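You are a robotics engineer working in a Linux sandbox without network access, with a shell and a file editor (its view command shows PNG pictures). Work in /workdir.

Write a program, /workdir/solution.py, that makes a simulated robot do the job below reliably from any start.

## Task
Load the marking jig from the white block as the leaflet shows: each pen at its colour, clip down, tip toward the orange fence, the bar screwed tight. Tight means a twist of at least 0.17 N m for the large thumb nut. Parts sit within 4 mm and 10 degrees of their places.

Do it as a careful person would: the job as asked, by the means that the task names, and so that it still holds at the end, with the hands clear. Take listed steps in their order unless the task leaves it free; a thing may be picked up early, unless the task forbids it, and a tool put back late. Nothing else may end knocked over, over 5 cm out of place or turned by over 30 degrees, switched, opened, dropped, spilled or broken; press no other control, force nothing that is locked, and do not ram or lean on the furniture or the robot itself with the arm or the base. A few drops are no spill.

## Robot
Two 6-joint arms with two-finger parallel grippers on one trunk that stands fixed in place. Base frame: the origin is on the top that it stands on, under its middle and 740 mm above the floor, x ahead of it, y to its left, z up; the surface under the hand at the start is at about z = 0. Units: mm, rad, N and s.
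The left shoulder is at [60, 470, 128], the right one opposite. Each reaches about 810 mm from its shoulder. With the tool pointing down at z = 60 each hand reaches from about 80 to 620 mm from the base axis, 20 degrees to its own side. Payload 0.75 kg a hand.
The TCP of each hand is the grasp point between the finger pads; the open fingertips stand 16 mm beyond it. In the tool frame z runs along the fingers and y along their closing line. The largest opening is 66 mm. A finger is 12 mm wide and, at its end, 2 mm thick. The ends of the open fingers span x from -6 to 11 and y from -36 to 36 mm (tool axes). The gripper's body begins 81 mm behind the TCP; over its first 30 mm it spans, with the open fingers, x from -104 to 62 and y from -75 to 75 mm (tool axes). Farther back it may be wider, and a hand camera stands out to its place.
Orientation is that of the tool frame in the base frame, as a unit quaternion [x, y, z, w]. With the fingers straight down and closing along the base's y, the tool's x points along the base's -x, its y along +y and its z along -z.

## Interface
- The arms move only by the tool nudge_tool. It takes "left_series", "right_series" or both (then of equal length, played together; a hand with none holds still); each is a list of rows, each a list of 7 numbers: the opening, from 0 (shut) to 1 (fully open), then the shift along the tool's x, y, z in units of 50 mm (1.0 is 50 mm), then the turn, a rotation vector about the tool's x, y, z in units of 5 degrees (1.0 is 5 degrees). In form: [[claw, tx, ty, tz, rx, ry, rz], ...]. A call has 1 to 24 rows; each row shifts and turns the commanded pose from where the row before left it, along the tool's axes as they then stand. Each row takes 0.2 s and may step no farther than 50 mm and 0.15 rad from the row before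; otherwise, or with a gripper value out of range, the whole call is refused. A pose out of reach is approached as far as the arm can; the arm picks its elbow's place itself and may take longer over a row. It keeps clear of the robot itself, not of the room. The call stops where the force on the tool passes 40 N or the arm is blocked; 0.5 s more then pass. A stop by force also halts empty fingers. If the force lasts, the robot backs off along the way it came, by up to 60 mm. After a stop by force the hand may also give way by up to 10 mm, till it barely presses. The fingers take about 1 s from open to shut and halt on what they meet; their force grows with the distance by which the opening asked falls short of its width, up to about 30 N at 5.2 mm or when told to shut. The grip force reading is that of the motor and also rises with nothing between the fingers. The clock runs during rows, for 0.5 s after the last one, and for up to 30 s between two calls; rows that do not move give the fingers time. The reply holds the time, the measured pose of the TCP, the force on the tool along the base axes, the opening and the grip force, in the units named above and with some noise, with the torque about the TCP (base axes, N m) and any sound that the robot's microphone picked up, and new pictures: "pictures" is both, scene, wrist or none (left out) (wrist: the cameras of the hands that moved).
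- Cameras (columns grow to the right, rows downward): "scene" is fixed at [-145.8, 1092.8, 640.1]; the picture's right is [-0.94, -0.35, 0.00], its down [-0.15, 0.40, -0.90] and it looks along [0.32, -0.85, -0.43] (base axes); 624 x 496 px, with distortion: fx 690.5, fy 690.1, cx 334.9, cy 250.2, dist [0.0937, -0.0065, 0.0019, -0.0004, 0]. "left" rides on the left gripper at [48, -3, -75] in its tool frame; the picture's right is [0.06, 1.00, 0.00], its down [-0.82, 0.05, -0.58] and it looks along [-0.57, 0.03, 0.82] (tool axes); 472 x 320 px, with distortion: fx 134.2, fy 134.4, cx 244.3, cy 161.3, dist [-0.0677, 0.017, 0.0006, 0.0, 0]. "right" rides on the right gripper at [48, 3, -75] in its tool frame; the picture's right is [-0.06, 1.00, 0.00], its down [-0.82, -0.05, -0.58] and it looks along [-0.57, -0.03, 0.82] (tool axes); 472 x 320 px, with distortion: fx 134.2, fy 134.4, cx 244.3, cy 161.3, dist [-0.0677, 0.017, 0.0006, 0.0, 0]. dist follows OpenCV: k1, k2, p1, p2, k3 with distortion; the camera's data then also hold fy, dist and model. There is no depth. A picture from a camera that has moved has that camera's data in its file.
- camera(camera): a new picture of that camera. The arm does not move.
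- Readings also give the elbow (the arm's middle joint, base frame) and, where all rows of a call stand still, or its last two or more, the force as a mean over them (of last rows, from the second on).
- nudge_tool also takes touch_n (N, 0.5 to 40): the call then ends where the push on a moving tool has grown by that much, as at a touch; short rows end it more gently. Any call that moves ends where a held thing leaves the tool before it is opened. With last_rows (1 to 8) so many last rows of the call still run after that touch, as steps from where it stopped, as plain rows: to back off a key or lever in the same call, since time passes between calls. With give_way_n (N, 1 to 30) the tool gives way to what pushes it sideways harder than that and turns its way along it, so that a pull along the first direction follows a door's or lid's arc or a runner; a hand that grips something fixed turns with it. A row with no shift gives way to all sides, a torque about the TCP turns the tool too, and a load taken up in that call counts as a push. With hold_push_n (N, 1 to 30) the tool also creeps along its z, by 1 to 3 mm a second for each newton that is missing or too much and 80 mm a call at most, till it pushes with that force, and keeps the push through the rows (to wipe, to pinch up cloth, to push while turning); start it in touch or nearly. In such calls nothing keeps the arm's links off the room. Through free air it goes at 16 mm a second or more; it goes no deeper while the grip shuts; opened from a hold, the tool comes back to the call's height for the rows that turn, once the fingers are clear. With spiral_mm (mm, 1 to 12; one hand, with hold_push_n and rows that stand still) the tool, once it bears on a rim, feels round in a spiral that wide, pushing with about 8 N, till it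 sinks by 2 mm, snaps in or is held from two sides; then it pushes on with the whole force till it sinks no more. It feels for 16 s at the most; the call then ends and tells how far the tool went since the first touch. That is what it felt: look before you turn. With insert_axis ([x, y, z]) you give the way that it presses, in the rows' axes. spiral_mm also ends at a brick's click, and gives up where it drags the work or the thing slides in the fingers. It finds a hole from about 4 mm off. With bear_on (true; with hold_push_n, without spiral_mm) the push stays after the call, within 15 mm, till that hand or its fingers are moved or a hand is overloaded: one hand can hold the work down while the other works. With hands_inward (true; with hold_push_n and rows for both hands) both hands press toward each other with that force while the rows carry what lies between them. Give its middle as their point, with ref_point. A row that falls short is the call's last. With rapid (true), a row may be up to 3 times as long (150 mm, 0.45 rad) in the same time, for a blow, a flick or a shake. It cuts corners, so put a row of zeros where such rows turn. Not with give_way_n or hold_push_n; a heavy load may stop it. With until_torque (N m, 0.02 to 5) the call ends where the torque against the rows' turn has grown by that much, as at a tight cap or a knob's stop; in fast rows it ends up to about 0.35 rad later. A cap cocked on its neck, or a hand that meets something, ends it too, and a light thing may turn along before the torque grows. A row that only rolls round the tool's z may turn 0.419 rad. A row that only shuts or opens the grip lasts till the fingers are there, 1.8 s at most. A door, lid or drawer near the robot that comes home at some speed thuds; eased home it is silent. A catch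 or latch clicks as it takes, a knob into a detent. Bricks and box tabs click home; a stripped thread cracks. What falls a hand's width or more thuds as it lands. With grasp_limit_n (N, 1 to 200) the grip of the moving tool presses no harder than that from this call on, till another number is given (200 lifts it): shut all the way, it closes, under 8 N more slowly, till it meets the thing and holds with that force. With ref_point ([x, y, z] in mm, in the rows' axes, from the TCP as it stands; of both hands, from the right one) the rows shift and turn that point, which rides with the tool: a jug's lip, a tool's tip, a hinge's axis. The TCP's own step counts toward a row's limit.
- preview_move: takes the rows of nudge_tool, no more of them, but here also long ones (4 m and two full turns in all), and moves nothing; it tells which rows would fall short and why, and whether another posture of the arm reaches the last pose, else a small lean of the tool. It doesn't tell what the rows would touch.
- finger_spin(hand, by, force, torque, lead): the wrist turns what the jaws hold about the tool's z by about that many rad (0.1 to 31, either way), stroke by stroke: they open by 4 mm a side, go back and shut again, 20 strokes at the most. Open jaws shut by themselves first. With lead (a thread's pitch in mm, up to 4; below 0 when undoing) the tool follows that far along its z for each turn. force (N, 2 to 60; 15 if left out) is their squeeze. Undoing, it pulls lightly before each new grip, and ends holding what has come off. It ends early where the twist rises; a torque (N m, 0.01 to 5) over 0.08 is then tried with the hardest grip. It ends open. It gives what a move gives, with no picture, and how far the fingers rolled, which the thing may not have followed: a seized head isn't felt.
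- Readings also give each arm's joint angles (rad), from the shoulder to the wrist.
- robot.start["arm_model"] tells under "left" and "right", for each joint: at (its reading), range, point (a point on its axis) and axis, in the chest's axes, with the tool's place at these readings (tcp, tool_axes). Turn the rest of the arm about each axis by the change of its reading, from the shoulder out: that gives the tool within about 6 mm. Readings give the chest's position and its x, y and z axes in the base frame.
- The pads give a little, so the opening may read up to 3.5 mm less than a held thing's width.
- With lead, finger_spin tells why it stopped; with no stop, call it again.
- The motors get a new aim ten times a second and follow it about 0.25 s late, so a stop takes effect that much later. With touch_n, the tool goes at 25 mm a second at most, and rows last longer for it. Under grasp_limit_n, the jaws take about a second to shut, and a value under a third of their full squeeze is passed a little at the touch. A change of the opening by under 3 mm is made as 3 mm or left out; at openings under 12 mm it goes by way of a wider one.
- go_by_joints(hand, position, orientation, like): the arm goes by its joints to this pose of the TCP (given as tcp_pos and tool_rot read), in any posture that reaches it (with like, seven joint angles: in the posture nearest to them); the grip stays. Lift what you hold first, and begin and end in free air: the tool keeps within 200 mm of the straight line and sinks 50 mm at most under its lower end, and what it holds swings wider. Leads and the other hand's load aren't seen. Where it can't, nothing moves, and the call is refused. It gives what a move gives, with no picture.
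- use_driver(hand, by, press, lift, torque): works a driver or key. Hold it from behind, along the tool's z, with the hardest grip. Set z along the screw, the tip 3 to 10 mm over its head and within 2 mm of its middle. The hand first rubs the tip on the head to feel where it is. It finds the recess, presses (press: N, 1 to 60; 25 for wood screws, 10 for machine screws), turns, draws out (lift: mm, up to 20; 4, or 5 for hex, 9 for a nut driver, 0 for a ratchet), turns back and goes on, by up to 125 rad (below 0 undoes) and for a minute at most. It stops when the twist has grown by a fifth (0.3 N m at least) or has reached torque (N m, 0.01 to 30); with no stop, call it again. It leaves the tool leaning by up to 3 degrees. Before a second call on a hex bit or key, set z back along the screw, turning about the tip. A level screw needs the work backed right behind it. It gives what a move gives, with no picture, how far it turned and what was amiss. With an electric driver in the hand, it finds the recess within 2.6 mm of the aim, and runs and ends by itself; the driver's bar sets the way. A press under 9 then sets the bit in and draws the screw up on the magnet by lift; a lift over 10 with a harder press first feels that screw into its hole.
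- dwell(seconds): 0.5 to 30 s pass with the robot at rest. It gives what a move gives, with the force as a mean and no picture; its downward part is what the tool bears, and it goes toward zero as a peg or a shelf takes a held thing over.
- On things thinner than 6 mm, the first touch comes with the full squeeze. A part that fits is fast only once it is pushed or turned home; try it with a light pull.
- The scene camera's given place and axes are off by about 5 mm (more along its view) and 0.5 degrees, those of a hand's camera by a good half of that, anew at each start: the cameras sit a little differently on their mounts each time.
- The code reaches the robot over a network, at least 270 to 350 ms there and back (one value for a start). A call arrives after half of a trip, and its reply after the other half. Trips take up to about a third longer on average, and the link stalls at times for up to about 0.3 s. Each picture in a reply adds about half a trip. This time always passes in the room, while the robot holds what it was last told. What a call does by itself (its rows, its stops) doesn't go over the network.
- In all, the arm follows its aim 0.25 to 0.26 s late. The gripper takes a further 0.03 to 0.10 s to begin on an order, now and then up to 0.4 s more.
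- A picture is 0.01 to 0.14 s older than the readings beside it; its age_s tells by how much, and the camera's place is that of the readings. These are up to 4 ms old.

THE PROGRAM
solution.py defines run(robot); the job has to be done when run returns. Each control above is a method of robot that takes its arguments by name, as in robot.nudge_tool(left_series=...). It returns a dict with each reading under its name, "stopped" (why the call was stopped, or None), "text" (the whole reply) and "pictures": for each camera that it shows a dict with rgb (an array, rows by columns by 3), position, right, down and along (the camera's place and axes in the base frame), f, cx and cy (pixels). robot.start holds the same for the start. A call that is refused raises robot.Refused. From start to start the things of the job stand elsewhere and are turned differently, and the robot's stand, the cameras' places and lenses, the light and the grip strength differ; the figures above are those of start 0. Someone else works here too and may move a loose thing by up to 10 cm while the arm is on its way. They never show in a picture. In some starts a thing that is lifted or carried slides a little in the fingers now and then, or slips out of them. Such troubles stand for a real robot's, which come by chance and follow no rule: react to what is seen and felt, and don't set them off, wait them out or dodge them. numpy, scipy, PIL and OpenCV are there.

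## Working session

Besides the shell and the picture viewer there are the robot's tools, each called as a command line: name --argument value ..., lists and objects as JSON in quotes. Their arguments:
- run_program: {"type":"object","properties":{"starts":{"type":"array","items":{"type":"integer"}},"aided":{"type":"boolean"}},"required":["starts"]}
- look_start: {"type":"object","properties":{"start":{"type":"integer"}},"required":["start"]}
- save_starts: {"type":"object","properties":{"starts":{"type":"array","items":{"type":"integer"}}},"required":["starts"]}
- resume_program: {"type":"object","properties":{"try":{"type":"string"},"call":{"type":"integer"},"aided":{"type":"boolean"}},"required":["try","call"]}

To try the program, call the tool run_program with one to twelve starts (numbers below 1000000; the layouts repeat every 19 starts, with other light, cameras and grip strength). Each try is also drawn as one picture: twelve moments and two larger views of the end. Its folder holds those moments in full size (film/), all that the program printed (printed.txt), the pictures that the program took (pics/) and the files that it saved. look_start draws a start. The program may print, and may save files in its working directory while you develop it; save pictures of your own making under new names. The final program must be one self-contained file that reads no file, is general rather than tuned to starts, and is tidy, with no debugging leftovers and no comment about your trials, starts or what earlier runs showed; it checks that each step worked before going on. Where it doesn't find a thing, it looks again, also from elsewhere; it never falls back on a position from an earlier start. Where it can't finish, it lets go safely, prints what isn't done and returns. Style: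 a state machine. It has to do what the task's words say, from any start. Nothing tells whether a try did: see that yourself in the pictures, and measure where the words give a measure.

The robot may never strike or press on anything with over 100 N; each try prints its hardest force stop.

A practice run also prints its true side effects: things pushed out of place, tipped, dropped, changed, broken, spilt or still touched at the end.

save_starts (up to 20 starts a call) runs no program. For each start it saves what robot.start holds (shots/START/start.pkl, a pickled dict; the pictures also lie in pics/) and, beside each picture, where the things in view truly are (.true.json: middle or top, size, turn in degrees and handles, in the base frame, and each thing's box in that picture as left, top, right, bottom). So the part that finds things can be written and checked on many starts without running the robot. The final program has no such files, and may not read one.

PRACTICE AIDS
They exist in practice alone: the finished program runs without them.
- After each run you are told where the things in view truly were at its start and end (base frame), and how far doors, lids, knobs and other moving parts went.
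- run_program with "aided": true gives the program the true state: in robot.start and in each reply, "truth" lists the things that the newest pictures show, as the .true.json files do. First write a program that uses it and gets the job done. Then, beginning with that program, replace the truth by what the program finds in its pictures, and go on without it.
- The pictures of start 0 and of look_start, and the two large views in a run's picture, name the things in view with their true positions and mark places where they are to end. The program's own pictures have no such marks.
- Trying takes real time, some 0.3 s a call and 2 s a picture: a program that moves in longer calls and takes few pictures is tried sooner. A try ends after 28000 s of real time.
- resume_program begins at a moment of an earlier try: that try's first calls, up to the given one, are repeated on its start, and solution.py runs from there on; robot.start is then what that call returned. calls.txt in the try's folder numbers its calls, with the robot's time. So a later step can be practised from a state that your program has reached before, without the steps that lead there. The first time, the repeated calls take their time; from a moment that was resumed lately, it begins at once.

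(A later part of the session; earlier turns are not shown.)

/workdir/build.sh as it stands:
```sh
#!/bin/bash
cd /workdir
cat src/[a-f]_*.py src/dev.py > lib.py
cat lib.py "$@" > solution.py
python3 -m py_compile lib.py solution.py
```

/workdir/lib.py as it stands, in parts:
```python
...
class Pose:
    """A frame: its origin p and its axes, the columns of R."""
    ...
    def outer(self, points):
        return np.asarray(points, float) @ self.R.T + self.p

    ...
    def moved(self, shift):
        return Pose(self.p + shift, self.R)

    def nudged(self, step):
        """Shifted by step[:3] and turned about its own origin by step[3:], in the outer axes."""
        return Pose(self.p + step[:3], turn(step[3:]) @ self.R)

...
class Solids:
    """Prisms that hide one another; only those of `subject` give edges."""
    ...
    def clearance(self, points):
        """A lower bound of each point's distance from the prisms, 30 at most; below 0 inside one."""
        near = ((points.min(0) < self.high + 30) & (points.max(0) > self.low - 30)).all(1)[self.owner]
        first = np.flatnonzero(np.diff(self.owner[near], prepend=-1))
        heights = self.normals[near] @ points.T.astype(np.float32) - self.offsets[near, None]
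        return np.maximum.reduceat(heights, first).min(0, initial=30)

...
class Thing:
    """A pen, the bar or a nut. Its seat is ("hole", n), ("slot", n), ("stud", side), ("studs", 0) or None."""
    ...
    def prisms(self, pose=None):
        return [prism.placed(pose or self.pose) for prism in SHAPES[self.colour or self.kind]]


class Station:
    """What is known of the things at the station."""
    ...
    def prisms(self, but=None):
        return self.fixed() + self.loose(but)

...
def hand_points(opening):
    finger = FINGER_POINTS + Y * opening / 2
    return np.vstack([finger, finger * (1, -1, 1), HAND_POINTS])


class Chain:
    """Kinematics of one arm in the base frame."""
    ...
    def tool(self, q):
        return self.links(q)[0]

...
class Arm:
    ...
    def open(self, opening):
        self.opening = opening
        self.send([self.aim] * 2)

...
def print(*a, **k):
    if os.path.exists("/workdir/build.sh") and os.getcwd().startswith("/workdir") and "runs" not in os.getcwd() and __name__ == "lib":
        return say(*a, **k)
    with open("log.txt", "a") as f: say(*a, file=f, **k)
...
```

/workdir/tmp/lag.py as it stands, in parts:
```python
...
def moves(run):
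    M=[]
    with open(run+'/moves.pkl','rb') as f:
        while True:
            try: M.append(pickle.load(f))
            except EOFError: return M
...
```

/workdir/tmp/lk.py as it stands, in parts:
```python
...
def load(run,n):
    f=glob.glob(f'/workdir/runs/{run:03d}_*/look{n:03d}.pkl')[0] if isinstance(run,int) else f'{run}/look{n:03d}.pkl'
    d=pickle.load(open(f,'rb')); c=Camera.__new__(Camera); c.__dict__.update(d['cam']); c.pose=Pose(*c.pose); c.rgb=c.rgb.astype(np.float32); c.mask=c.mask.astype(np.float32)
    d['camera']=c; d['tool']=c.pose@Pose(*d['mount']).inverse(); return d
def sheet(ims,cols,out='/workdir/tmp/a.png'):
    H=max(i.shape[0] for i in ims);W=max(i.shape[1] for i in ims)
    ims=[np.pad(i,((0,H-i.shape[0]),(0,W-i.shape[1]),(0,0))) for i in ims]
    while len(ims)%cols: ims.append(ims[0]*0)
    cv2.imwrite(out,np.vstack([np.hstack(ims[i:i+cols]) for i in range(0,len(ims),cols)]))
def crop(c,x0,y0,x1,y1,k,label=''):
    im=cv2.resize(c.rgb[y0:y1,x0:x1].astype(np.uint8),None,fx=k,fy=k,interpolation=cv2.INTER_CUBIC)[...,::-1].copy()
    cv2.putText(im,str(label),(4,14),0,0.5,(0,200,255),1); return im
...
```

run_program --starts '[48,49,50,51]' --aided true

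```text
start 48: the program ran to its end; ended at 1122 s after 461 calls; force stops 0; side effects: none; picture: runs/019_start48/film.png
truly, at the start (base frame, mm): thick pen middle [301.0, 281.0, 76.0], turned 8.0 degrees; thick pen middle [259.0, 330.0, 76.0], turned -14.0 degrees; thick pen middle [385.0, 280.0, 76.0], turned 20.0 degrees; thick pen middle [385.0, 329.0, 76.0], turned 0.0 degrees; thick pen middle [259.0, 281.0, 76.0], turned -6.0 degrees; thick pen middle [301.0, 329.0, 76.0], turned 12.0 degrees; thick pen middle [427.0, 282.0, 76.0], turned -18.0 degrees; thick pen middle [343.0, 281.0, 76.0], turned 5.0 degrees; thick pen middle [427.0, 328.0, 76.0], turned 16.0 degrees; thick pen middle [343.0, 329.0, 76.0], turned -9.0 degrees; clamp bar middle [495.0, -64.0, 6.0], turned 90.0 degrees; large thumb nut middle [107.0, 93.0, 8.0], turned -113.0 degrees; large thumb nut middle [420.0, 100.0, 8.0], turned -38.0 degrees; pen grip middle [405.0, -395.0, 33.0], turned -70.0 degrees; pen grip middle [355.0, -395.0, 33.0], turned -90.0 degrees; ink refill middle [404.0, -336.0, 52.0], turned -90.0 degrees
truly, at the end (base frame, mm): thick pen middle [312.0, 167.0, 27.0], turned -90.0 degrees; thick pen middle [313.0, 115.0, 27.0], turned 90.0 degrees; thick pen middle [311.0, 141.0, 27.0], turned -90.0 degrees; thick pen middle [314.0, 63.0, 27.0], turned 90.0 degrees; thick pen middle [313.0, 89.0, 27.0], turned 90.0 degrees; thick pen middle [313.0, 11.0, 27.0], turned -90.0 degrees; thick pen middle [313.0, 37.0, 27.0], turned -90.0 degrees; thick pen middle [343.0, 281.0, 76.0], turned 5.0 degrees; thick pen middle [313.0, -67.0, 27.0], turned -90.0 degrees; thick pen middle [403.0, 75.0, 8.0], turned 1.0 degrees; clamp bar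 middle [495.0, -64.0, 6.0], turned 90.0 degrees; large thumb nut middle [107.0, 93.0, 8.0], turned -113.0 degrees; large thumb nut middle [422.0, 100.0, 8.0], turned -38.0 degrees; ink refill middle [304.0, -336.0, 52.0], turned -90.0 degrees; ink refill middle [354.0, -336.0, 52.0], turned -90.0 degrees; pen grip middle [255.0, -395.0, 33.0], turned -80.0 degrees
lay_pen: TEST DROP blue row 3 at [242. 279. 148.] [ 0.07  0.17 -0.98] w 0.0
the pen has slipped out of the left hand
lay_pen: TEST DROP red row 6 at [311.  13.  39.] [1. 0. 0.] w 10.4
return_pen: stopped in row 11 (left hand): the held thing left the tool; the commanded pose is now the measured one
the pen has slipped out of the left hand
lay_pen: TEST DROP grey row 19 at [364.   2.  86.] [ 0.93  0.29 -0.24] w 0.0
lift_stray: no grip for the grey pen at [348. -59.  35.]
Not done: slot 8, slot 9, the bar, the right nut, the left nut

start 49: the program ran to its end; ended at 559 s after 208 calls; force stops 3, the hardest at 57 N; side effects: jig pen6 is still touched; picture: runs/019_start49/film.png
truly, at the start (base frame, mm): thick pen middle [301.0, 231.0, 76.0], turned 8.0 degrees; thick pen middle [259.0, 280.0, 76.0], turned -14.0 degrees; thick pen middle [385.0, 230.0, 76.0], turned 20.0 degrees; thick pen middle [385.0, 279.0, 76.0], turned 0.0 degrees; thick pen middle [259.0, 231.0, 76.0], turned -6.0 degrees; thick pen middle [301.0, 279.0, 76.0], turned 12.0 degrees; thick pen middle [427.0, 232.0, 76.0], turned -18.0 degrees; thick pen middle [343.0, 231.0, 76.0], turned 5.0 degrees; thick pen middle [427.0, 278.0, 76.0], turned 16.0 degrees; thick pen middle [343.0, 279.0, 76.0], turned -9.0 degrees; clamp bar middle [460.0, 0.0, 22.0], turned -90.0 degrees; large thumb nut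 middle [166.0, 106.0, 8.0], turned 107.0 degrees; large thumb nut middle [411.0, -169.0, 8.0], turned -38.0 degrees; leaflet middle [615.0, 104.0, 133.0], turned -91.0 degrees; ink refill middle [304.0, -386.0, 52.0], turned -90.0 degrees; ink refill middle [254.0, -386.0, 52.0], turned -90.0 degrees
truly, at the end (base frame, mm): thick pen middle [301.0, 231.0, 76.0], turned 8.0 degrees; thick pen middle [311.0, 65.0, 27.0], turned -90.0 degrees; thick pen middle [365.0, 145.0, 31.0], turned -108.0 degrees; thick pen middle [385.0, 279.0, 76.0], turned 0.0 degrees; thick pen middle [259.0, 231.0, 76.0], turned -6.0 degrees; thick pen middle [301.0, 279.0, 76.0], turned 12.0 degrees; thick pen middle [424.0, 234.0, 79.0], turned -11.0 degrees; thick pen middle [343.0, 231.0, 76.0], turned 5.0 degrees; thick pen middle [425.0, 281.0, 76.0], turned 12.0 degrees; thick pen middle [343.0, 279.0, 76.0], turned -9.0 degrees; clamp bar middle [460.0, 0.0, 22.0], turned -90.0 degrees; large thumb nut middle [166.0, 106.0, 8.0], turned 107.0 degrees; leaflet middle [615.0, 104.0, 133.0], turned -91.0 degrees; ink refill middle [254.0, -386.0, 52.0], turned -90.0 degrees; ink refill middle [304.0, -386.0, 52.0], turned -90.0 degrees; ink refill middle [354.0, -386.0, 52.0], turned -90.0 degrees
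lay_pen: TEST DROP blue row 5 at [313.  64.  41.] [ 1.   -0.    0.01] w 0.0
the pen has slipped out of the left hand
lay_pen: TEST DROP blue row 1 at [362. 120. 169.] [ 0.29  0.94 -0.19] w 0.0
the pen has slipped out of the left hand
lift_stray: the left fingers shut to 14.3 mm instead of 10.5
lift_stray: the left hand cannot reach [369. 143.  67.]
recover: the left hand finds no clear way to [260. 330. 300.]
Not done: slot 1, slot 2, slot 4, slot 5, slot 6, slot 7, slot 8, slot 9, slot 10, the bar, the right nut, the left nut

start 50: the program ran to its end; ended at 453 s after 188 calls; force stops 0; side effects: none; picture: runs/019_start50/film.png
truly, at the start (base frame, mm): thick pen middle [251.0, 231.0, 76.0], turned 8.0 degrees; thick pen middle [209.0, 280.0, 76.0], turned -14.0 degrees; thick pen middle [335.0, 230.0, 76.0], turned 20.0 degrees; thick pen middle [335.0, 279.0, 76.0], turned 0.0 degrees; thick pen middle [209.0, 231.0, 76.0], turned -6.0 degrees; thick pen middle [251.0, 279.0, 76.0], turned 12.0 degrees; thick pen middle [377.0, 232.0, 76.0], turned -18.0 degrees; thick pen middle [293.0, 231.0, 76.0], turned 5.0 degrees; thick pen middle [377.0, 278.0, 76.0], turned 16.0 degrees; thick pen middle [293.0, 279.0, 76.0], turned -9.0 degrees; clamp bar middle [429.0, -112.0, 22.0], turned -91.0 degrees; large thumb nut middle [15.0, -86.0, 8.0], turned -17.0 degrees; large thumb nut middle [104.0, 39.0, 8.0], turned -96.0 degrees; pen grip middle [355.0, -445.0, 33.0], turned -70.0 degrees; ink refill middle [354.0, -386.0, 52.0], turned -90.0 degrees; pen grip middle [305.0, -445.0, 33.0], turned -90.0 degrees
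truly, at the end (base frame, mm): thick pen middle [292.0, 177.0, 5.0], turned 86.0 degrees; thick pen middle [262.0, 65.0, 27.0], turned 90.0 degrees; thick pen middle [262.0, 91.0, 27.0], turned -90.0 degrees; thick pen middle [335.0, 279.0, 76.0], turned 0.0 degrees; thick pen middle [208.0, 233.0, 76.0], turned -20.0 degrees; thick pen middle [251.0, 279.0, 76.0], turned 12.0 degrees; thick pen middle [377.0, 232.0, 76.0], turned -18.0 degrees; thick pen middle [293.0, 231.0, 76.0], turned 5.0 degrees; thick pen middle [377.0, 278.0, 76.0], turned 16.0 degrees; thick pen middle [293.0, 279.0, 76.0], turned -9.0 degrees; clamp bar middle [429.0, -112.0, 22.0], turned -91.0 degrees; large thumb nut middle [15.0, -86.0, 8.0], turned -17.0 degrees; large thumb nut middle [104.0, 39.0, 8.0], turned -96.0 degrees; ink refill middle [204.0, -386.0, 52.0], turned -90.0 degrees; ink refill middle [254.0, -386.0, 52.0], turned -90.0 degrees; ink refill middle [304.0, -386.0, 52.0], turned -90.0 degrees
lay_pen: TEST DROP blue row 17 at [369. 145. 199.] [-0.31  0.78 -0.55] w 0.0
the pen has slipped out of the left hand
lay_pen: TEST DROP blue row 11 at [318. 187. 171.] [-0.58  0.32 -0.75] w 0.0
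the pen has slipped out of the left hand
lift_stray: no grip for the blue pen at [343. 179.   6.]
lift_stray: no grip for the blue pen at [343. 179.   6.]
lift_stray: no grip for the blue pen at [343. 179.   6.]
Not done: slot 1, slot 4, slot 5, slot 6, slot 7, slot 8, slot 9, slot 10, the bar, the right nut, the left nut

start 51: the program ran to its end; ended at 2037 s after 805 calls; force stops 0; side effects: none; picture: runs/019_start51/film.png
truly, at the start (base frame, mm): thick pen middle [301.0, 231.0, 76.0], turned 8.0 degrees; thick pen middle [259.0, 280.0, 76.0], turned -14.0 degrees; thick pen middle [385.0, 230.0, 76.0], turned 20.0 degrees; thick pen middle [385.0, 279.0, 76.0], turned 0.0 degrees; thick pen middle [259.0, 231.0, 76.0], turned -6.0 degrees; thick pen middle [301.0, 279.0, 76.0], turned 12.0 degrees; thick pen middle [427.0, 232.0, 76.0], turned -18.0 degrees; thick pen middle [343.0, 231.0, 76.0], turned 5.0 degrees; thick pen middle [427.0, 278.0, 76.0], turned 16.0 degrees; thick pen middle [343.0, 279.0, 76.0], turned -9.0 degrees; clamp bar middle [460.0, 0.0, 22.0], turned -90.0 degrees; large thumb nut middle [449.0, -262.0, 8.0], turned 58.0 degrees; large thumb nut middle [91.0, -237.0, 8.0], turned 84.0 degrees; ink refill middle [404.0, -386.0, 52.0], turned -90.0 degrees; pen grip middle [405.0, -445.0, 33.0], turned -70.0 degrees; ink refill middle [354.0, -386.0, 52.0], turned -90.0 degrees
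truly, at the end (base frame, mm): thick pen middle [313.0, 117.0, 28.0], turned 104.0 degrees; thick pen middle [322.0, 104.0, 17.0], turned -171.0 degrees; thick pen middle [313.0, 91.0, 28.0], turned -103.0 degrees; thick pen middle [313.0, 13.0, 27.0], turned 90.0 degrees; thick pen middle [312.0, 39.0, 27.0], turned 90.0 degrees; thick pen middle [311.0, -39.0, 27.0], turned 90.0 degrees; thick pen middle [406.0, 129.0, 5.0], turned -1.0 degrees; thick pen middle [343.0, 231.0, 76.0], turned 5.0 degrees; thick pen middle [427.0, 278.0, 76.0], turned 16.0 degrees; thick pen middle [344.0, 282.0, 76.0], turned -12.0 degrees; clamp bar middle [460.0, 0.0, 22.0], turned -90.0 degrees; large thumb nut middle [449.0, -262.0, 8.0], turned 58.0 degrees; large thumb nut middle [91.0, -237.0, 8.0], turned 84.0 degrees; ink refill middle [254.0, -386.0, 52.0], turned -90.0 degrees; ink refill middle [304.0, -386.0, 52.0], turned -90.0 degrees; ink refill middle [354.0, -386.0, 52.0], turned -90.0 degrees
lay_pen: TEST DROP blue row 19 at [369. 137. 212.] [-0.14  0.88 -0.45] w 0.0
the pen has slipped out of the left hand
turn_pen: there is no pen in hole 5
search_pens: a pen is missing
turn_pen: there is no pen in hole 5
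turn_pen: there is no pen in hole 5
lift_stray: no grip for the green pen at [408. 129.   5.]
Not done: slot 6, slot 8, slot 9, slot 10, the bar, the right nut, the left nut
```

```bash
cd /workdir; cat > tmp/sh.sh <<'EOF'
#!/bin/bash
# compact log: run dir, start pattern, max lines
grep -v "settle\|stroke" $1/log.txt | sed -n "/$2/,\$p" | sed -e 's/^look \([0-9]*\) \(.\)[a-z]* t=\([0-9]*\) n=[0-9]* good=\([0-9.]*\) tool .*\(HELD.*\)/L\1\2 \4 \5/' -e 's/^look \([0-9]*\) \(.\)[a-z]* t=\([0-9]*\) n=[0-9]* good=\([0-9.]*\) tool.*/L\1\2 \4/' -e 's/ calls [0-9]* cpu [0-9]*//' -e 's/  */ /g' | cut -c1-150 | head -${3:-80} | tr '\n' '|' | sed 's/|==/\n==/g'; echo
EOF
chmod +x tmp/sh.sh; tmp/sh.sh runs/019_start48 "TEST DROP red" 30;  tmp/sh.sh runs/019_start48 "return_pen t" 140 | cut -c1-900
```

```text
lay_pen: TEST DROP red row 6 at [311. 13. 39.] [1. 0. 0.] w 10.4
== recover t 582.4 4
== return_pen t 584.7 4|L68l 0.91 HELD pen [-5.86 0.39 10.7 ] tilt 90 yaw 93.0| hold [-2.42 -0. -4.07] -5.0 0.68|L69l 0.81 HELD pen [-3.35 -0.01 14.51] tilt 6 yaw 93.0| hold [-2.31 -0. 12.61] 6.1 0.87| STOP 602.7 stopped in row 11 (left hand): the held thing left the tool; the commanded pose is now the measured one|return_pen: stopped in row 11 (left hand): the held thing left the tool; the commanded pose is now the measured one
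== recover t 603.7 4|the pen has slipped out of the left hand
== search_pens t 614.5 4|L70l 0.86|L71l 0.89|L72l 0.91|L73l 0.92| top 8 305 0.27 0.08 [ 0.25 -4. 134. ]
== turn_pen t 627.0 4|L74l 0.92| top 8 304 0.23 0.08 [ 0.5 -4.25 134. ]|L75l 0.92| top 8 268 0.29 0.03 [ 0. 0.25 134. ]
== lift_pen t 649.5 4|L76l 0.62|L77l 0.65
== lay_pen t 665.2 4|L78l 0.91 HELD pen [-2.06 0.4 1.71] tilt 89 yaw -66.0| hold [ 0.19 -0. 0.47] 0.3 0.78|L79l 0.90 HELD pen [-1.22 -0.47 2.74] tilt 90 yaw -88.0| hold [ 0.08 -0. 0.38] 0.6 0.77|
== return_pen t 308.8 2|L39l 0.87 HELD pen [-1.48 1.96 -0.19] tilt 90 yaw 153.0| hold [-1.04 -0. -0.76] 0.1 0.79|L40l 0.76 HELD pen [-0.98 1.88 0.09] tilt 0 yaw 152.0| hold [-0.98 -0. -0.6 ] 0.2 0.76
== turn_pen t 326.5 2|L41l 0.92| top 5 327 0.42 0.08 [ -0.5 0.25 134. ]|L42l 0.90| top 5 273 0.4 0.08 [ -0.5 0.75 134. ]
== lift_pen t 351.8 2|L43l 0.75|L44l 0.71
== lay_pen t 367.5 2|L45l 0.89 HELD pen [-2.44 0.42 4.98] tilt 90 yaw 90.0| hold [ 0.39 -0. 0.71] 0.4 0.78|L46l 0.87 HELD pen [-0.79 0.48 5.88] tilt 91 yaw 98.0| hold [-0.14 -0. 3.23] 2.1 0.88|L47l 0.87 HELD pen [-0.85 0.41 2.49] tilt 89 yaw 77.0| hold [ 0.01 -0. -0.03] -0.1 0.83|L48l 0.88| seat 2 [ 1. 0.32 1.01 0. 0.41 -0. ] 0.74 blue blue
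== turn_pen t 391.2 1|L49l 0.88| top 3 203 0.33 0.05 [ 0. 0.25 134. ]|L50l 0.87| top 3 84 0.25 0.05 [ 0.25 -0.5 134. ]
== lift_pen t 420.8 1|L51l 0.87|L52l 0.87
== lay_pen t 436.4 1|L53l 0.90 HELD pen [-2.51 -0.02 1.23] tilt 90 yaw -86.0| hold [ 0.2 -0. -0.2] 0.2 0.78|L54l 0.88 HELD pen [-1.25 -0.06 1.62] tilt 90 yaw -87.0| hold [ 0.13 -0. -0.27] 0.4 0.8|L55l 0.88| seat 1 [-0.4 0.27 1.04 0. -0.22 -0.15] 0.81 blue blue
== turn_pen t 458.2 0|L56l 0.84| top 1 190 0.44 0.03 [ 0. 0.5 134. ]|L57l 0.88| top 1 91 0.29 0.05 [ 3.25 2. 134. ]
== lift_pen t 487.2 0|L58l 0.88|L59l 0.96
== lay_pen t 503.1 0|L60l 0.85 HELD pen [-1.9 0.48 2.39] tilt 91 yaw -106.0| hold [ 0.13 -0. 0.59] 1.4 0.79|L61l 0.89 HELD pen [-1.48 -0.19 1.97] tilt 91 yaw -108.0| hold [-0.23 -0. 0.46] 2.4 0.8|L62l 0.87| seat 0 [ 0.62 0.38 1.57 0. -0.05 -0.08] 0.77 blue blue
== turn_pen t 524.7 4|L63l 0.93| top 8 179 0.27 0.07 [ 0.25 0.25 134. ]|L64l 0.91| top 8 273 0.28 0.08 [ -0.25 3.5 134. ]
== lift_pen t 553.3 4|L65l 0.62|L66l 0.69
== lay_pen t 570.3 4|L67l 0.91 HELD pen [-2.58 0.37 -0.14] tilt 87 yaw 65.0| hold [ 0.44 -0. -1.63] -1.4 0.81|lay_pen: TEST DROP red row 6 at [311. 13. 39.] [1. 0. 0.] w 10.4
== recover t 582.4 4
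== return_pen t 584.7 4|L68l 0.91 HELD pen [-5.86 0.39 10.7 ] tilt 90 yaw 93.0| hold [-2.42 -0. -4.07] -5.0 0.68|L69l 0.81 HELD pen [-3.35 -0.01 14.51] tilt 6 yaw 93.0| hold [-2.31 -0. 12.61] 6.1 0.87| STOP 602.7 stopped in row 11 (left hand): the held thing left the tool; the commanded pose is now the measured one|return_pen: stopped in row 11 (left hand): the held thing left the tool; the commanded pose is now the measured one
== recover t 603.7 4|the pen has slipped out of the left hand
== search_pens t 614.5 4|L70l 0.86|L71l 0.89|L72l 0.91|L73l 0.92| top 8 305 0.27 0.08 [ 0.25 -4. 134. ]
== turn_pen t 627.0 4|L74l 0.92| top 8 304 0.23 0.08 [ 0.5 -4.25 134. ]|L75l 0.92| top 8 268 0.29 0.03 [ 0. 0.25 134. ]
== lift_pen t 649.5 4|L76l 0.62|L77l 0.65
== lay_pen t 665.2 4|L78l 0.91 HELD pen [-2.06 0.4 1.71] tilt 89 yaw -66.0| hold [ 0.19 -0. 0.47] 0.3 0.78|L79l 0.90 HELD pen [-1.22 -0.47 2.74] tilt 90 yaw -88.0| hold [ 0.08 -0. 0.38] 0.6 0.77|L80l 0.92| seat 4 [ 1.94 0.09 1.29 0. -0.08 0.2 ] 0.79 red red
== turn_pen t 683.5 3|L81l 0.90| top 0 174 0.59 0.06 [ 0.25 0.5 134. ]|L82l 0.91| top 0 90 0.42 0.07 [ 0. 0. 134.]
== lift_pen t 712.0 3|L83l 0.89|L84l 0.98
== lay_pen t 727.9 3|L85l 0.90 HELD pen [-2.22 -0.39 2.08] tilt 90 yaw 50.0| hold [ 0.36 -0. 0.01] 0.2 0.81|L86l 0.88 HELD pen [-1.2 0.37 1.48] tilt 90 yaw 63.0| hold [ 0.29 -0. -0.13] 0.5 0.81|L87l 0.91| seat 3 [ 0.97 0.31 1.25 0. 0.14 -0.17] 0.84 red red
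== turn_pen t 749.6 6|L88l 0.88| top 6 193 0.34 0.07 [ 0.25 0.5 134. ]|L89l 0.88| top 6 266 0.43 0.05 [ 0. 1. 134.]
== lift_pen t 777.9 6|L90l 0.64|L91l 0.70
== lay_pen t 795.1 6|L92l 0.88 HELD pen [-1.28 -0.53 2.73] tilt 89 yaw -84.0| hold [ 0.37 -0. 1.32] 0.5 0.76|L93l 0.87 HELD pen [-0.91 -0.77 3.64] tilt 90 yaw -89.0| hold [ 0.38 -0. 1.27] 0.6 0.72|L94l 0.90| seat 6 [ 1.79 0.35 1.31 0. 0.45 -0.2 ] 0.85 green green
== turn_pen t 818.3 5|L95l 0.74| top 4 163 0.35 0.07 [ 0.5 0.25 134. ]|L96l 0.76| top 4 89 0.32 0.09 [ 0.5 -0.25 134. ]
== lift_pen t 846.8 5|L97l 0.85|L98l 0.79
== lay_pen t 862.7 5|L99l 0.90 HELD pen [-2.29 -0.45 0.98] tilt 91 yaw -95.0| hold [ 0.22 -0. -0.67] 1.1 0.78|L100l 0.87 HELD pen [-1.27 0.01 1.71] tilt 91 yaw -102.0| hold [ 0.13 -0. -0.88] 1.5 0.76|L101l 0.90| seat 5 [ 1.02 0.04 1.2 -0. 0.25 0.31] 0.82 green green|
```

```bash
cd /workdir && tmp/sh.sh runs/019_start49 "TEST DROP blue row 1" 100 | cut -c1-1200
```

```text
lay_pen: TEST DROP blue row 1 at [362. 120. 169.] [ 0.29 0.94 -0.19] w 0.0
== recover t 344.9 1|the pen has slipped out of the left hand
== search_pens t 354.9 1|L35l 0.83|L36l 0.87|L37l 0.85| stripe 0.81 [389.5 -60.49 20. ] 90| stripe 0.73 [358.69 138.99 20. ] 14| stripe 0.66 [389.1 73.12 20. ] 92|L38r 0.84| stripe 0.5 [407.25 -66.74 20. ] 90| stripe 0.15 [ 367.09 -150.63 20. ] 96| stripe 0.12 [350.25 -17.24 20. ] 90| pen blue [np.float64(0.44), np.float64(0.46)] [402.41 -74.28 7.08] [-0.01 -1. -0.04] grey| pen blue [np.float64(0.25), np.float64(0.28)] [ 357.95 -149.88 17.24] [ 0.02 -1. -0.02] black|L39l 0.77| stripe 0.76 [364.07 137.41 20. ] 22| stripe 0.34 [370.44 222.74 20. ] 0| stripe 0.28 [388.44 66.74 20. ] 90| pen blue [np.float64(0.85), np.float64(0.75)] [365.71 140.04 29.25] [ 0.89 0.32 -0.32] blue
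== lift_stray t 384.7 1|L40l 0.74| pen blue [np.float64(0.7), np.float64(0.66)] [366.34 140.19 29.51] [ 0.89 0.32 -0.33] blue|lift_stray: the left fingers shut to 14.3 mm instead of 10.5
== recover t 402.8 1
== lift_stray t 419.5 1|L41l 0.68| pen blue [np.float64(0.47), np.float64(0.66)] [359.27 140.08 22.04] [-0.81 -0.57 0.14] blue|lift_stray: the left hand cannot reach [369. 143. 67.]
== recover t 427.1 1
== lift_stray t 442.9 1|L42l 0.79| pen blue [np.float64(0.72), np.float64(0.68)] [359.84 140.29 29.41] [-0.79 -0.55 0.28] blue| STOP 459.1 stopped in row 2 (left hand): the force on the tool passed its limit at 40 N (the readings are from after the stop); the commanded pose is|lift_stray: stopped in row 2 (left hand): the force on the tool passed its limit at 40 N (the readings are from after the stop); the commanded pose is
== recover t 460.2 1
== lift_stray t 468.9 1|L43l 0.78| pen blue [np.float64(0.74), np.float64(0.72)] [362.03 140.84 31.99] [-0.75 -0.55 0.37] blue| STOP 489.5 stopped in row 1 (left hand): the force on the tool passed its limit at 55 N (the readings are from after the stop); the commanded pose is|lift_stray: stopped in row 1 (left hand): the force on the tool passed its limit at 55 N (the readings are from after the stop); the commanded pose is
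== recover t 490.6 1
== lift_stray t 500.2 1|L44l 0.77| pen blue [np.float64(0.69), np.float64(0.81)] [364.78 144.18 29.04] [ 0.77 0.55 -0.34] blue| STOP 509.6 stopped in row 8 (left hand): the force on the tool passed its limit at 57 N (the readings are from after the stop); the commanded pose is|lift_stray: stopped in row 8 (left hand): the force on the tool passed its limit at 57 N (the readings are from after the stop); the commanded pose is
== recover t 510.7 1|recover: the left hand finds no clear way to [260. 330. 300.]
== recover t 514.5 1|recover: the left hand finds no clear way to [260. 330. 300.]
== recover t 527.4 1|recover: the left hand finds no clear way to [260. 330. 300.]
== recover t 536.9 1|recover: the left hand finds no clear way to [260. 330. 300.]
== give_up t 550.5 1|Not done: slot 1, slot 2, slot 4, slot 5, slot 6, slot 7, slot 8, slot 9, slot 10, the bar, the right nut, the left nut|
```

View /workdir/runs/019_start49/film.png

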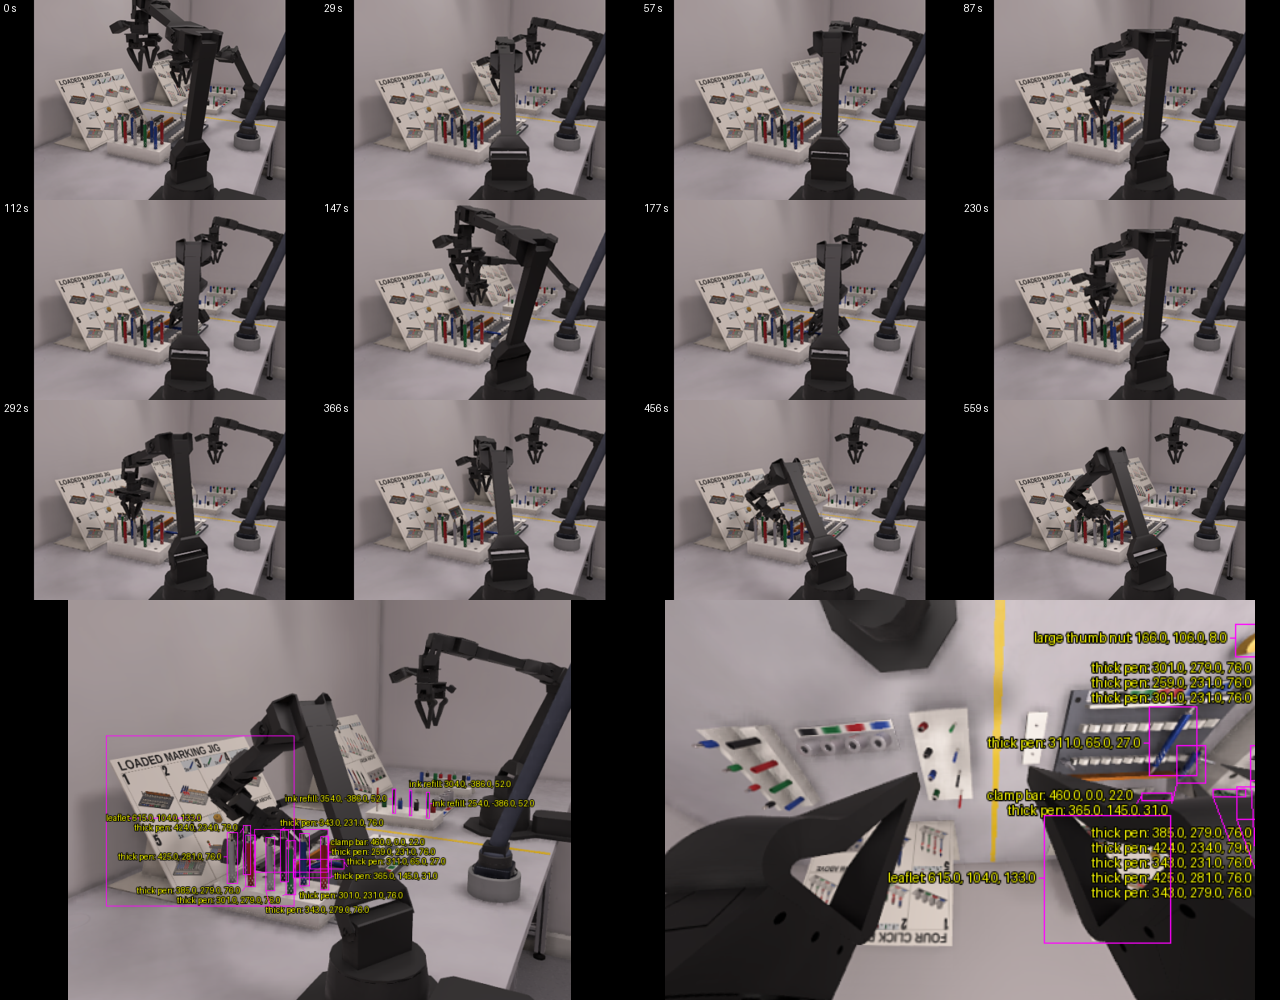

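```bash
cd /workdir && grep -v "^ \|^look\|^==" runs/019_start51/log.txt | cut -c1-130 | uniq -c | head -40; echo; grep -v "^ \|^look\|^==" runs/019_start48/log.txt | cut -c1-130 | uniq -c | tail -8
```

```text
      1 lay_pen: TEST DROP blue row 19 at [369. 137. 212.] [-0.14  0.88 -0.45] w 0.0
      1 the pen has slipped out of the left hand
      1 turn_pen: there is no pen in hole 5
      1 search_pens: a pen is missing
      2 turn_pen: there is no pen in hole 5
      1 search_pens: a pen is missing
      1 turn_pen: there is no pen in hole 5
      1 search_pens: a pen is missing
      1 chest position: [0.0, -0.1, 127.9]
      1 chest axes: [[1.0, 0.0, 0.0001], [0.0, 1.0, 0.0001], [-0.0001, -0.0001, 1.0]]
      1 heard: thud
      1 turn_pen: the left fingers shut to 0.0 mm instead of 10.5
      1 lift_pen: TEST DROP red row 4 at [389. 278. 105.] [ 0.02 -0.01 -1.  ] w 10.9
      1 lift_pen: TEST DROP green row 5 at [304. 279. 113.] [ 0.01  0.01 -1.  ] w 10.8
      1 turn_pen: there is no pen in hole 8
      1 search_pens: a pen is missing
      1 lay_pen: TEST DROP green row 17 at [392. 127.  92.] [-0.33  0.88 -0.34] w 0.0
      1 the pen has slipped out of the left hand
      9 lift_stray: no grip for the green pen at [408. 129.   5.]
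      1 Not done: slot 6, slot 8, slot 9, slot 10, the bar, the right nut, the left nut

      1 the pen has slipped out of the left hand
      1 lay_pen: TEST DROP red row 6 at [311.  13.  39.] [1. 0. 0.] w 10.4
      1 return_pen: stopped in row 11 (left hand): the held thing left the tool; the commanded pose is now the measured one
      1 the pen has slipped out of the left hand
      1 lay_pen: TEST DROP grey row 19 at [364.   2.  86.] [ 0.93  0.29 -0.24] w 0.0
      1 the pen has slipped out of the left hand
      9 lift_stray: no grip for the grey pen at [348. -59.  35.]
      1 Not done: slot 8, slot 9, the bar, the right nut, the left nut
```

```bash
cd /workdir/tmp && cat > g4.py <<'EOF'
from lk import *
def grid(xs,ys,zs,gap=4):
    ax=[np.linspace(a,b,int(abs(b-a)/gap)+2) for a,b in (xs,ys,zs)]
    g=np.stack(np.meshgrid(*ax,indexing='ij'),-1)
    m=np.ones(g.shape[:3],bool); m[1:-1,1:-1,1:-1]=False
    return g[m]
blocks=[((-25, 25), (-75, 75), (-72, -105)),((46, 66), (-12, 12), (-74, -94)),((-108, -50), (-21, 21), (-95, -138)),((-30, 30), (-30, 30), (-110, -225))]
print(len(hand_points(26)))
run='/workdir/runs/019_start49'
f=open(run+'/moves.pkl','rb'); ms=[]
while True:
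    try: ms.append(pickle.load(f))
    except EOFError: break
d=load(run,42); st=Station(); st.strip=d['strip']; st.things=[Thing(k,Pose(p,R),c,s) for k,p,R,c,s in d['things']]
pens=Solids([p for t in st.things if t.seat and t.seat[0]=='hole' for p in t.prisms()])
ch=Chain('left'); e=d['error']
for m in ms:
    if 440<m['t']<512 and m['side']=='left':
        pose=ch.tool(m['q']+e[3:9]).moved(e[:3])
        print(m['t'],pose.p,pose.R[:,2],pose.R[:,0],m['q'],[round(float(pens.clearance(pose.outer(grid(*b))).min()),1) for b in blocks],round(float(pens.clearance(pose.outer(hand_points(26))).min()),1),m['F'],bool(m['stopped']))
EOF
python3 g4.py; cd ..; grep -n "top 5\|no pen in hole\|stripe\|pen blue\|^look" runs/019_start51/log.txt | sed -n '/no pen in hole 5/q;p' | tail -8 | cut -c1-120
```

```text
494
440.1 [269.65 320.02 295.29] [ 0.01  0.01 -1.  ] [-0.99  0.15 -0.01] [ 0.62 -0.3   1.66 -0.02  1.81  0.43] [30.0, 30.0, 30.0, 30.0] 30.0 [4.3, -3.9, 3.0] False
441.6 [259.85 329.25 301.4 ] [ 0.01  0.   -1.  ] [-1.    0.   -0.01] [ 0.6  -0.33  1.67 -0.01  1.83  0.56] [30.0, 30.0, 30.0, 30.0] 30.0 [3.4, -3.2, 3.7] False
446.6 [374.96 146.73  71.73] [-0.62 -0.16 -0.76] [-0.58 -0.57  0.59] [0.58 0.73 1.14 0.5  1.79 1.18] [5.8, 30.0, 25.0, 23.2] 5.8 [-7.3, 4.7, 0.1] False
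452.2 [366.23 142.94  68.57] [-0.69 -0.24 -0.68] [-0.5  -0.51  0.7 ] [0.56 0.75 1.18 0.61 1.8  1.13] [1.8, 30.0, 22.3, 18.8] 1.9 [11.9, 5.6, 9.6] False
453.5 [366.43 142.88  68.43] [-0.7  -0.24 -0.68] [-0.5  -0.51  0.7 ] [0.55 0.75 1.18 0.62 1.8  1.13] [1.5, 30.0, 22.1, 18.6] 1.6 [14.6, 11.2, 15.5] False
455.0 [366.6  143.12  68.2 ] [-0.69 -0.25 -0.68] [-0.5  -0.51  0.7 ] [0.55 0.75 1.18 0.62 1.8  1.13] [1.3, 30.0, 21.8, 18.4] 1.5 [20.0, 13.4, 18.6] False
456.3 [366.64 143.04  68.18] [-0.7  -0.25 -0.67] [-0.5  -0.51  0.7 ] [0.55 0.75 1.18 0.62 1.8  1.12] [1.2, 30.0, 21.9, 18.4] 1.3 [20.6, 15.7, 21.0] False
457.6 [366.49 143.22  67.98] [-0.7  -0.25 -0.67] [-0.5  -0.51  0.7 ] [0.55 0.75 1.18 0.62 1.8  1.12] [0.9, 30.0, 21.7, 18.3] 1.1 [21.7, 19.3, 22.2] False
459.1 [366.46 143.12  68.4 ] [-0.7  -0.25 -0.67] [-0.49 -0.51  0.71] [0.55 0.75 1.18 0.63 1.8  1.12] [0.6, 30.0, 21.7, 18.3] 0.8 [-0.6, -0.1, -0.3] True
463.9 [366.44 143.34  68.59] [-0.7  -0.25 -0.67] [-0.49 -0.51  0.71] [0.55 0.75 1.18 0.63 1.8  1.12] [0.7, 30.0, 21.3, 18.0] 0.9 [5.4, -2.5, -0.9] False
467.5 [259.75 330.62 298.98] [-0.    0.01 -1.  ] [-1. -0.  0.] [ 0.6  -0.33  1.68 -0.01  1.83  0.56] [30.0, 30.0, 30.0, 30.0] 30.0 [4.1, -2.3, 1.7] False
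472.8 [356.4  134.22  79.13] [-0.72 -0.23 -0.66] [-0.49 -0.51  0.71] [0.58 0.75 1.16 0.63 1.83 1.16] [12.1, 30.0, 23.7, 26.0] 12.1 [-7.2, 4.7, 1.3] False
478.0 [357.98 134.73  67.32] [-0.75 -0.29 -0.59] [-0.42 -0.47  0.77] [0.55 0.78 1.18 0.71 1.83 1.11] [6.2, 30.0, 20.7, 20.8] 6.2 [-2.1, 1.8, 11.2] False
479.3 [357.98 134.68  67.36] [-0.75 -0.29 -0.59] [-0.42 -0.47  0.77] [0.55 0.79 1.18 0.71 1.83 1.11] [6.2, 30.0, 20.6, 20.7] 6.1 [-2.6, 3.2, 14.2] False
480.6 [357.85 134.88  67.44] [-0.76 -0.29 -0.59] [-0.42 -0.48  0.77] [0.55 0.79 1.18 0.71 1.83 1.11] [6.2, 30.0, 20.4, 20.6] 6.1 [-5.9, 5.9, 13.9] False
481.9 [358.06 134.32  67.25] [-0.75 -0.29 -0.59] [-0.42 -0.48  0.77] [0.55 0.79 1.18 0.71 1.83 1.12] [6.2, 30.0, 21.0, 21.4] 6.5 [-11.2, 9.5, 15.1] False
483.2 [358.06 134.32  67.  ] [-0.75 -0.29 -0.59] [-0.42 -0.48  0.77] [0.55 0.79 1.17 0.71 1.83 1.12] [6.2, 30.0, 21.0, 21.5] 6.6 [-10.1, 8.6, 17.2] False
484.6 [358.22 134.19  67.06] [-0.75 -0.29 -0.59] [-0.42 -0.48  0.77] [0.55 0.79 1.17 0.71 1.83 1.12] [6.1, 30.0, 21.2, 21.7] 6.6 [-5.6, 7.6, 19.2] False
485.9 [358.17 134.21  67.08] [-0.76 -0.28 -0.59] [-0.42 -0.48  0.77] [0.55 0.79 1.17 0.71 1.84 1.12] [5.8, 30.0, 21.8, 22.2] 6.5 [-10.7, 9.7, 19.6] False
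488.4 [358.46 134.17  67.01] [-0.76 -0.29 -0.58] [-0.42 -0.47  0.78] [0.55 0.79 1.18 0.72 1.83 1.11] [5.3, 30.0, 21.5, 21.1] 5.6 [4.4, 7.7, 33.8] False
489.5 [356.49 137.05  68.31] [-0.76 -0.29 -0.58] [-0.41 -0.47  0.78] [0.55 0.78 1.19 0.72 1.84 1.11] [5.0, 30.0, 18.4, 18.5] 5.2 [-0.6, 1.3, -0.4] True
494.5 [356.32 137.33  68.67] [-0.76 -0.29 -0.58] [-0.41 -0.47  0.78] [0.55 0.78 1.19 0.72 1.84 1.11] [5.0, 30.0, 18.1, 18.2] 5.2 [7.4, -4.2, -1.7] False
498.9 [259.55 330.24 300.03] [-0. -0. -1.] [-1.    0.01  0.  ] [ 0.6  -0.34  1.68 -0.01  1.83  0.55] [30.0, 30.0, 30.0, 30.0] 30.0 [4.7, -3.0, 3.3] False
504.2 [357.87 134.89  81.36] [-0.76 -0.28 -0.59] [-0.43 -0.48  0.77] [0.55 0.77 1.16 0.71 1.87 1.14] [6.1, 30.0, 21.8, 22.0] 5.8 [-5.3, 3.8, 0.5] False
509.6 [366.94 132.21  79.75] [-0.53 -0.54 -0.66] [-0.2  -0.67  0.71] [0.5  0.57 1.48 0.81 1.48 1.34] [0.5, 30.0, -5.0, 1.1] -1.1 [-0.9, 0.1, -1.6] True
56:   stripe 0.45 [498.99 120.77  20.  ] 94
57:   stripe 0.22 [366.05  80.38  20.  ] 88
58:   pen blue [np.float64(0.81), np.float64(0.74)] [420.28 124.05   5.9 ] [-0.04  1.    0.01] blue
60:look 26 left t=202 n=331 good=0.76 tool [-0.3 -0.6 -0.8] [-0.1  0.1  0.1] 
61:   pen blue [np.float64(0.8), np.float64(0.74)] [420.19 124.16   5.61] [-0.04  1.    0.01] blue
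65:look 27 left t=216 n=345 good=0.76 tool [-0.  -0.1  0.4] [-0.  -0.  -0.1] HELD pen [-3.02  1.91  1.84] tilt 90 yaw -1
67:look 28 left t=224 n=151 good=0.70 tool [-0.2  0.4 -0.1] [-0.4 -0.2  0.3] HELD pen [-1.08  1.99  1.09] tilt 1 yaw 149
70:look 29 left t=240 n=482 good=0.86 tool [ 0.2 -0.1  0.9] [ 0.1 -0.2 -0. ] 
```

```bash
cd /workdir && sed -n 62,110p runs/019_start51/log.txt | cut -c1-170; cd tmp; python3 - <<'EOF'
from lk import *
run='/workdir/runs/019_start51'
sheet([crop(load(run,n)['camera'],60,0,420,300,1.2,n) for n in (28,29,30)],3)
for n in (28,29,30): print([ (t['centre'].tolist(),t['tilt']) for t in load(run,n)['truth'] if 'pen' in t['name'][-3:] and t['centre'][0]<290])
EOF
```

```text
      settle [ 1.3 -0.9  3.8] -> [-2.2  1.9 -2.5] [0.2 0.7 0.1]
      settle [-2.2  1.9 -2.5] -> [-0.8  0.1 -2.3] [-0.2  0.3 -0.2]
== return_pen t 215.6 calls 89 cpu 36 1
look 27 left t=216 n=345 good=0.76 tool [-0.  -0.1  0.4] [-0.  -0.  -0.1] HELD pen [-3.02  1.91  1.84] tilt 90 yaw -179.0
   hold [-2.7 -0.   1. ] 0.1 0.84
look 28 left t=224 n=151 good=0.70 tool [-0.2  0.4 -0.1] [-0.4 -0.2  0.3] HELD pen [-1.08  1.99  1.09] tilt 1 yaw 149.0
   hold [ 0.04 -0.    0.49] -0.0 0.76
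== turn_pen t 234.0 calls 97 cpu 38 1
look 29 left t=240 n=482 good=0.86 tool [ 0.2 -0.1  0.9] [ 0.1 -0.2 -0. ] 
turn_pen: there is no pen in hole 5
== recover t 240.1 calls 99 cpu 39 1
== search_pens t 248.4 calls 103 cpu 40 1
look 30 left t=251 n=278 good=0.85 tool [ 0.4  0.  -0. ] [-0.   0.1  0. ] 
look 31 left t=255 n=468 good=0.86 tool [-0.2  0.1  0.4] [ 0.1 -0.  -0. ] 
look 32 left t=260 n=482 good=0.79 tool [-0.4  0.5  0.5] [0.2 0.2 0.1] 
   stripe 0.73 [388.83  64.49  20.  ] 90
   stripe 0.35 [495.71  23.27  20.  ] 92
   stripe 0.3 [304.83 203.99  20.  ] 0
look 33 left t=266 n=494 good=0.84 tool [ 0.5  0.  -0.5] [-0.1  0.2 -0. ] 
   stripe 0.16 [366.08  76.24  20.  ] 90
   stripe 0.08 [349.58  29.74  20.  ] 90
   pen blue [np.float64(0.32), np.float64(0.36)] [360.93  75.09  35.72] [ 0.06 -0.95  0.3 ] black
look 34 left t=272 n=427 good=0.75 tool [-0.5  0.7 -0.1] [ 0.2 -0.   0.1] 
   stripe 0.32 [508.21  20.02  20.  ] 90
   stripe 0.13 [494.6  152.72  20.  ] 104
   pen blue [np.float64(0.47), np.float64(0.43)] [514.44  28.47   4.4 ] [-0.03  1.   -0.02] grey
look 35 left t=282 n=672 good=0.80 tool [-0.  -0.3  0.1] [-0.3 -0.   0.1] 
   stripe 0.26 [394.66 263.84  20.  ] 34
   stripe 0.25 [436.95 270.08  20.  ] 44
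   stripe 0.23 [210.59 263.87  20.  ] 146
   pen blue [np.float64(0.0), np.float64(0.4)] [392.49 261.81  55.79] [-0.83 -0.56  0.04] None
   pen blue [np.float64(0.0), np.float64(0.0)] [435.84 271.45  52.69] [ 0.7   0.71 -0.  ] grey
   pen blue [np.float64(0.0), np.float64(0.57)] [225.23 247.92  57.07] [ 0.77 -0.37  0.52] None
look 36 left t=289 n=436 good=0.88 tool [0.6 0.5 0.6] [ 0.1 -0.1  0. ] 
   stripe 0.59 [389.36  61.22  20.  ] 90
   stripe 0.45 [444.54 234.23  20.  ] 8
   stripe 0.33 [208.24 299.4   20.  ] 170
look 37 left t=294 n=103 good=0.93 tool [0.8 0.  0. ] [-0.1 -0.1 -0. ] 
   stripe 0.3 [506.31 112.98  20.  ] 100
   stripe 0.22 [420.12 230.3   20.  ] 10
   stripe 0.19 [552.28 174.45  20.  ] 162
   pen blue [np.float64(0.45), np.float64(0.44)] [512.8  119.09  -0.09] [-0.06  1.    0.07] grey
   pen blue [np.float64(0.42), np.float64(0.5)] [417.03 230.09  43.49] [-0.97 -0.13  0.2 ] grey
   pen blue [np.float64(0.46), np.float64(0.49)] [552.67 166.86  10.02] [ 0.95 -0.24  0.19] grey
look 38 left t=303 n=61 good=0.70 tool [4.5 0.5 0.7] [ 0.  -0.6 -0.1] 
   stripe 0.37 [ 84.45 381.13  20.  ] 166
   stripe 0.28 [308.6  239.44  20.  ] 132
   stripe 0.2 [217.15 215.86  20.  ] 86
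   pen blue [np.float64(0.37), np.float64(0.44)] [ 69.98 373.28   0.78] [ 0.99 -0.04  0.11] black
[([262.0, 279.0, 127.0], 1), ([259.0, 231.0, 76.0], 0)]
[([254.0, 269.0, 91.0], 16), ([259.0, 231.0, 76.0], 0)]
[([254.0, 269.0, 91.0], 16), ([259.0, 231.0, 76.0], 0)]
```

View /workdir/tmp/a.png

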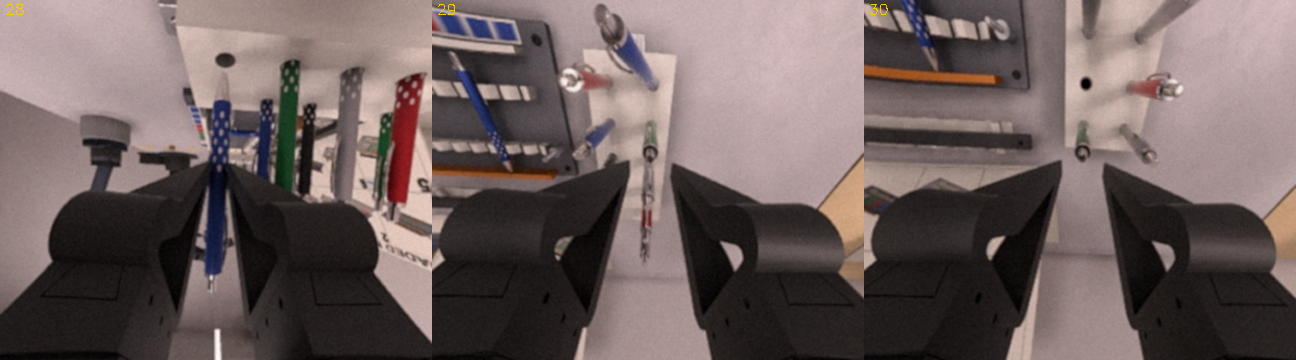

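```bash
cd /workdir/tmp && cat > mv.py <<'EOF'
from lk import *
def moves(run):
    f=open(run+'/moves.pkl','rb'); ms=[]
    while True:
        try: ms.append(pickle.load(f))
        except EOFError: return ms
if __name__=='__main__':
    run='/workdir/runs/'+sys.argv[1]; d=load(run,int(sys.argv[2])); e=d['error']; ch=Chain(d['side'])
    for m in moves(run):
        if float(sys.argv[3])<=m['t']<=float(sys.argv[4]) and m['side']==d['side']:
            pose=ch.tool(m['q']+e[3:9]).moved(e[:3]).nudged(e[9:]); aim=ch.tool(m['aim']+e[3:9]).moved(e[:3]).nudged(e[9:])
            print(m['t'],pose.p,'aim',aim.p,'z',pose.R[:,2],m['w'],m['F'],m['stopped'] or '')
EOF
python3 mv.py 019_start51 28 220 240
```

```text
223.4 [260.82 291.97 127.88] aim [261.28 291.45 127.43] z [ 0.   -0.86 -0.51] 10.7 [0.0, -0.2, 3.7] 
224.4 [259.97 292.1  126.9 ] aim [261.28 291.45 127.43] z [ 0.01 -0.86 -0.51] 10.7 [1.1, 0.6, 2.6] 
227.4 [261.84 289.87 122.69] aim [266.1  289.32 126.51] z [-0.   -0.86 -0.51] 10.7 [-3.8, 0.1, -0.8] 
230.5 [261.63 287.79  85.3 ] aim [261.23 290.91  78.33] z [ 0.   -0.87 -0.49] 10.8 [-2.6, 0.3, 16.9] 
232.0 [261.68 290.27  78.24] aim [261.23 290.91  78.33] z [ 0.   -0.86 -0.5 ] 25.8 [1.5, 0.0, 2.2] 
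234.0 [262.43 321.08  94.78] aim [266.57 321.72 101.92] z [ 0.   -0.86 -0.51] 25.8 [0.5, -0.5, -5.0] 
```

```bash
cd /workdir && ./build.sh
```

```text
(no output)
```

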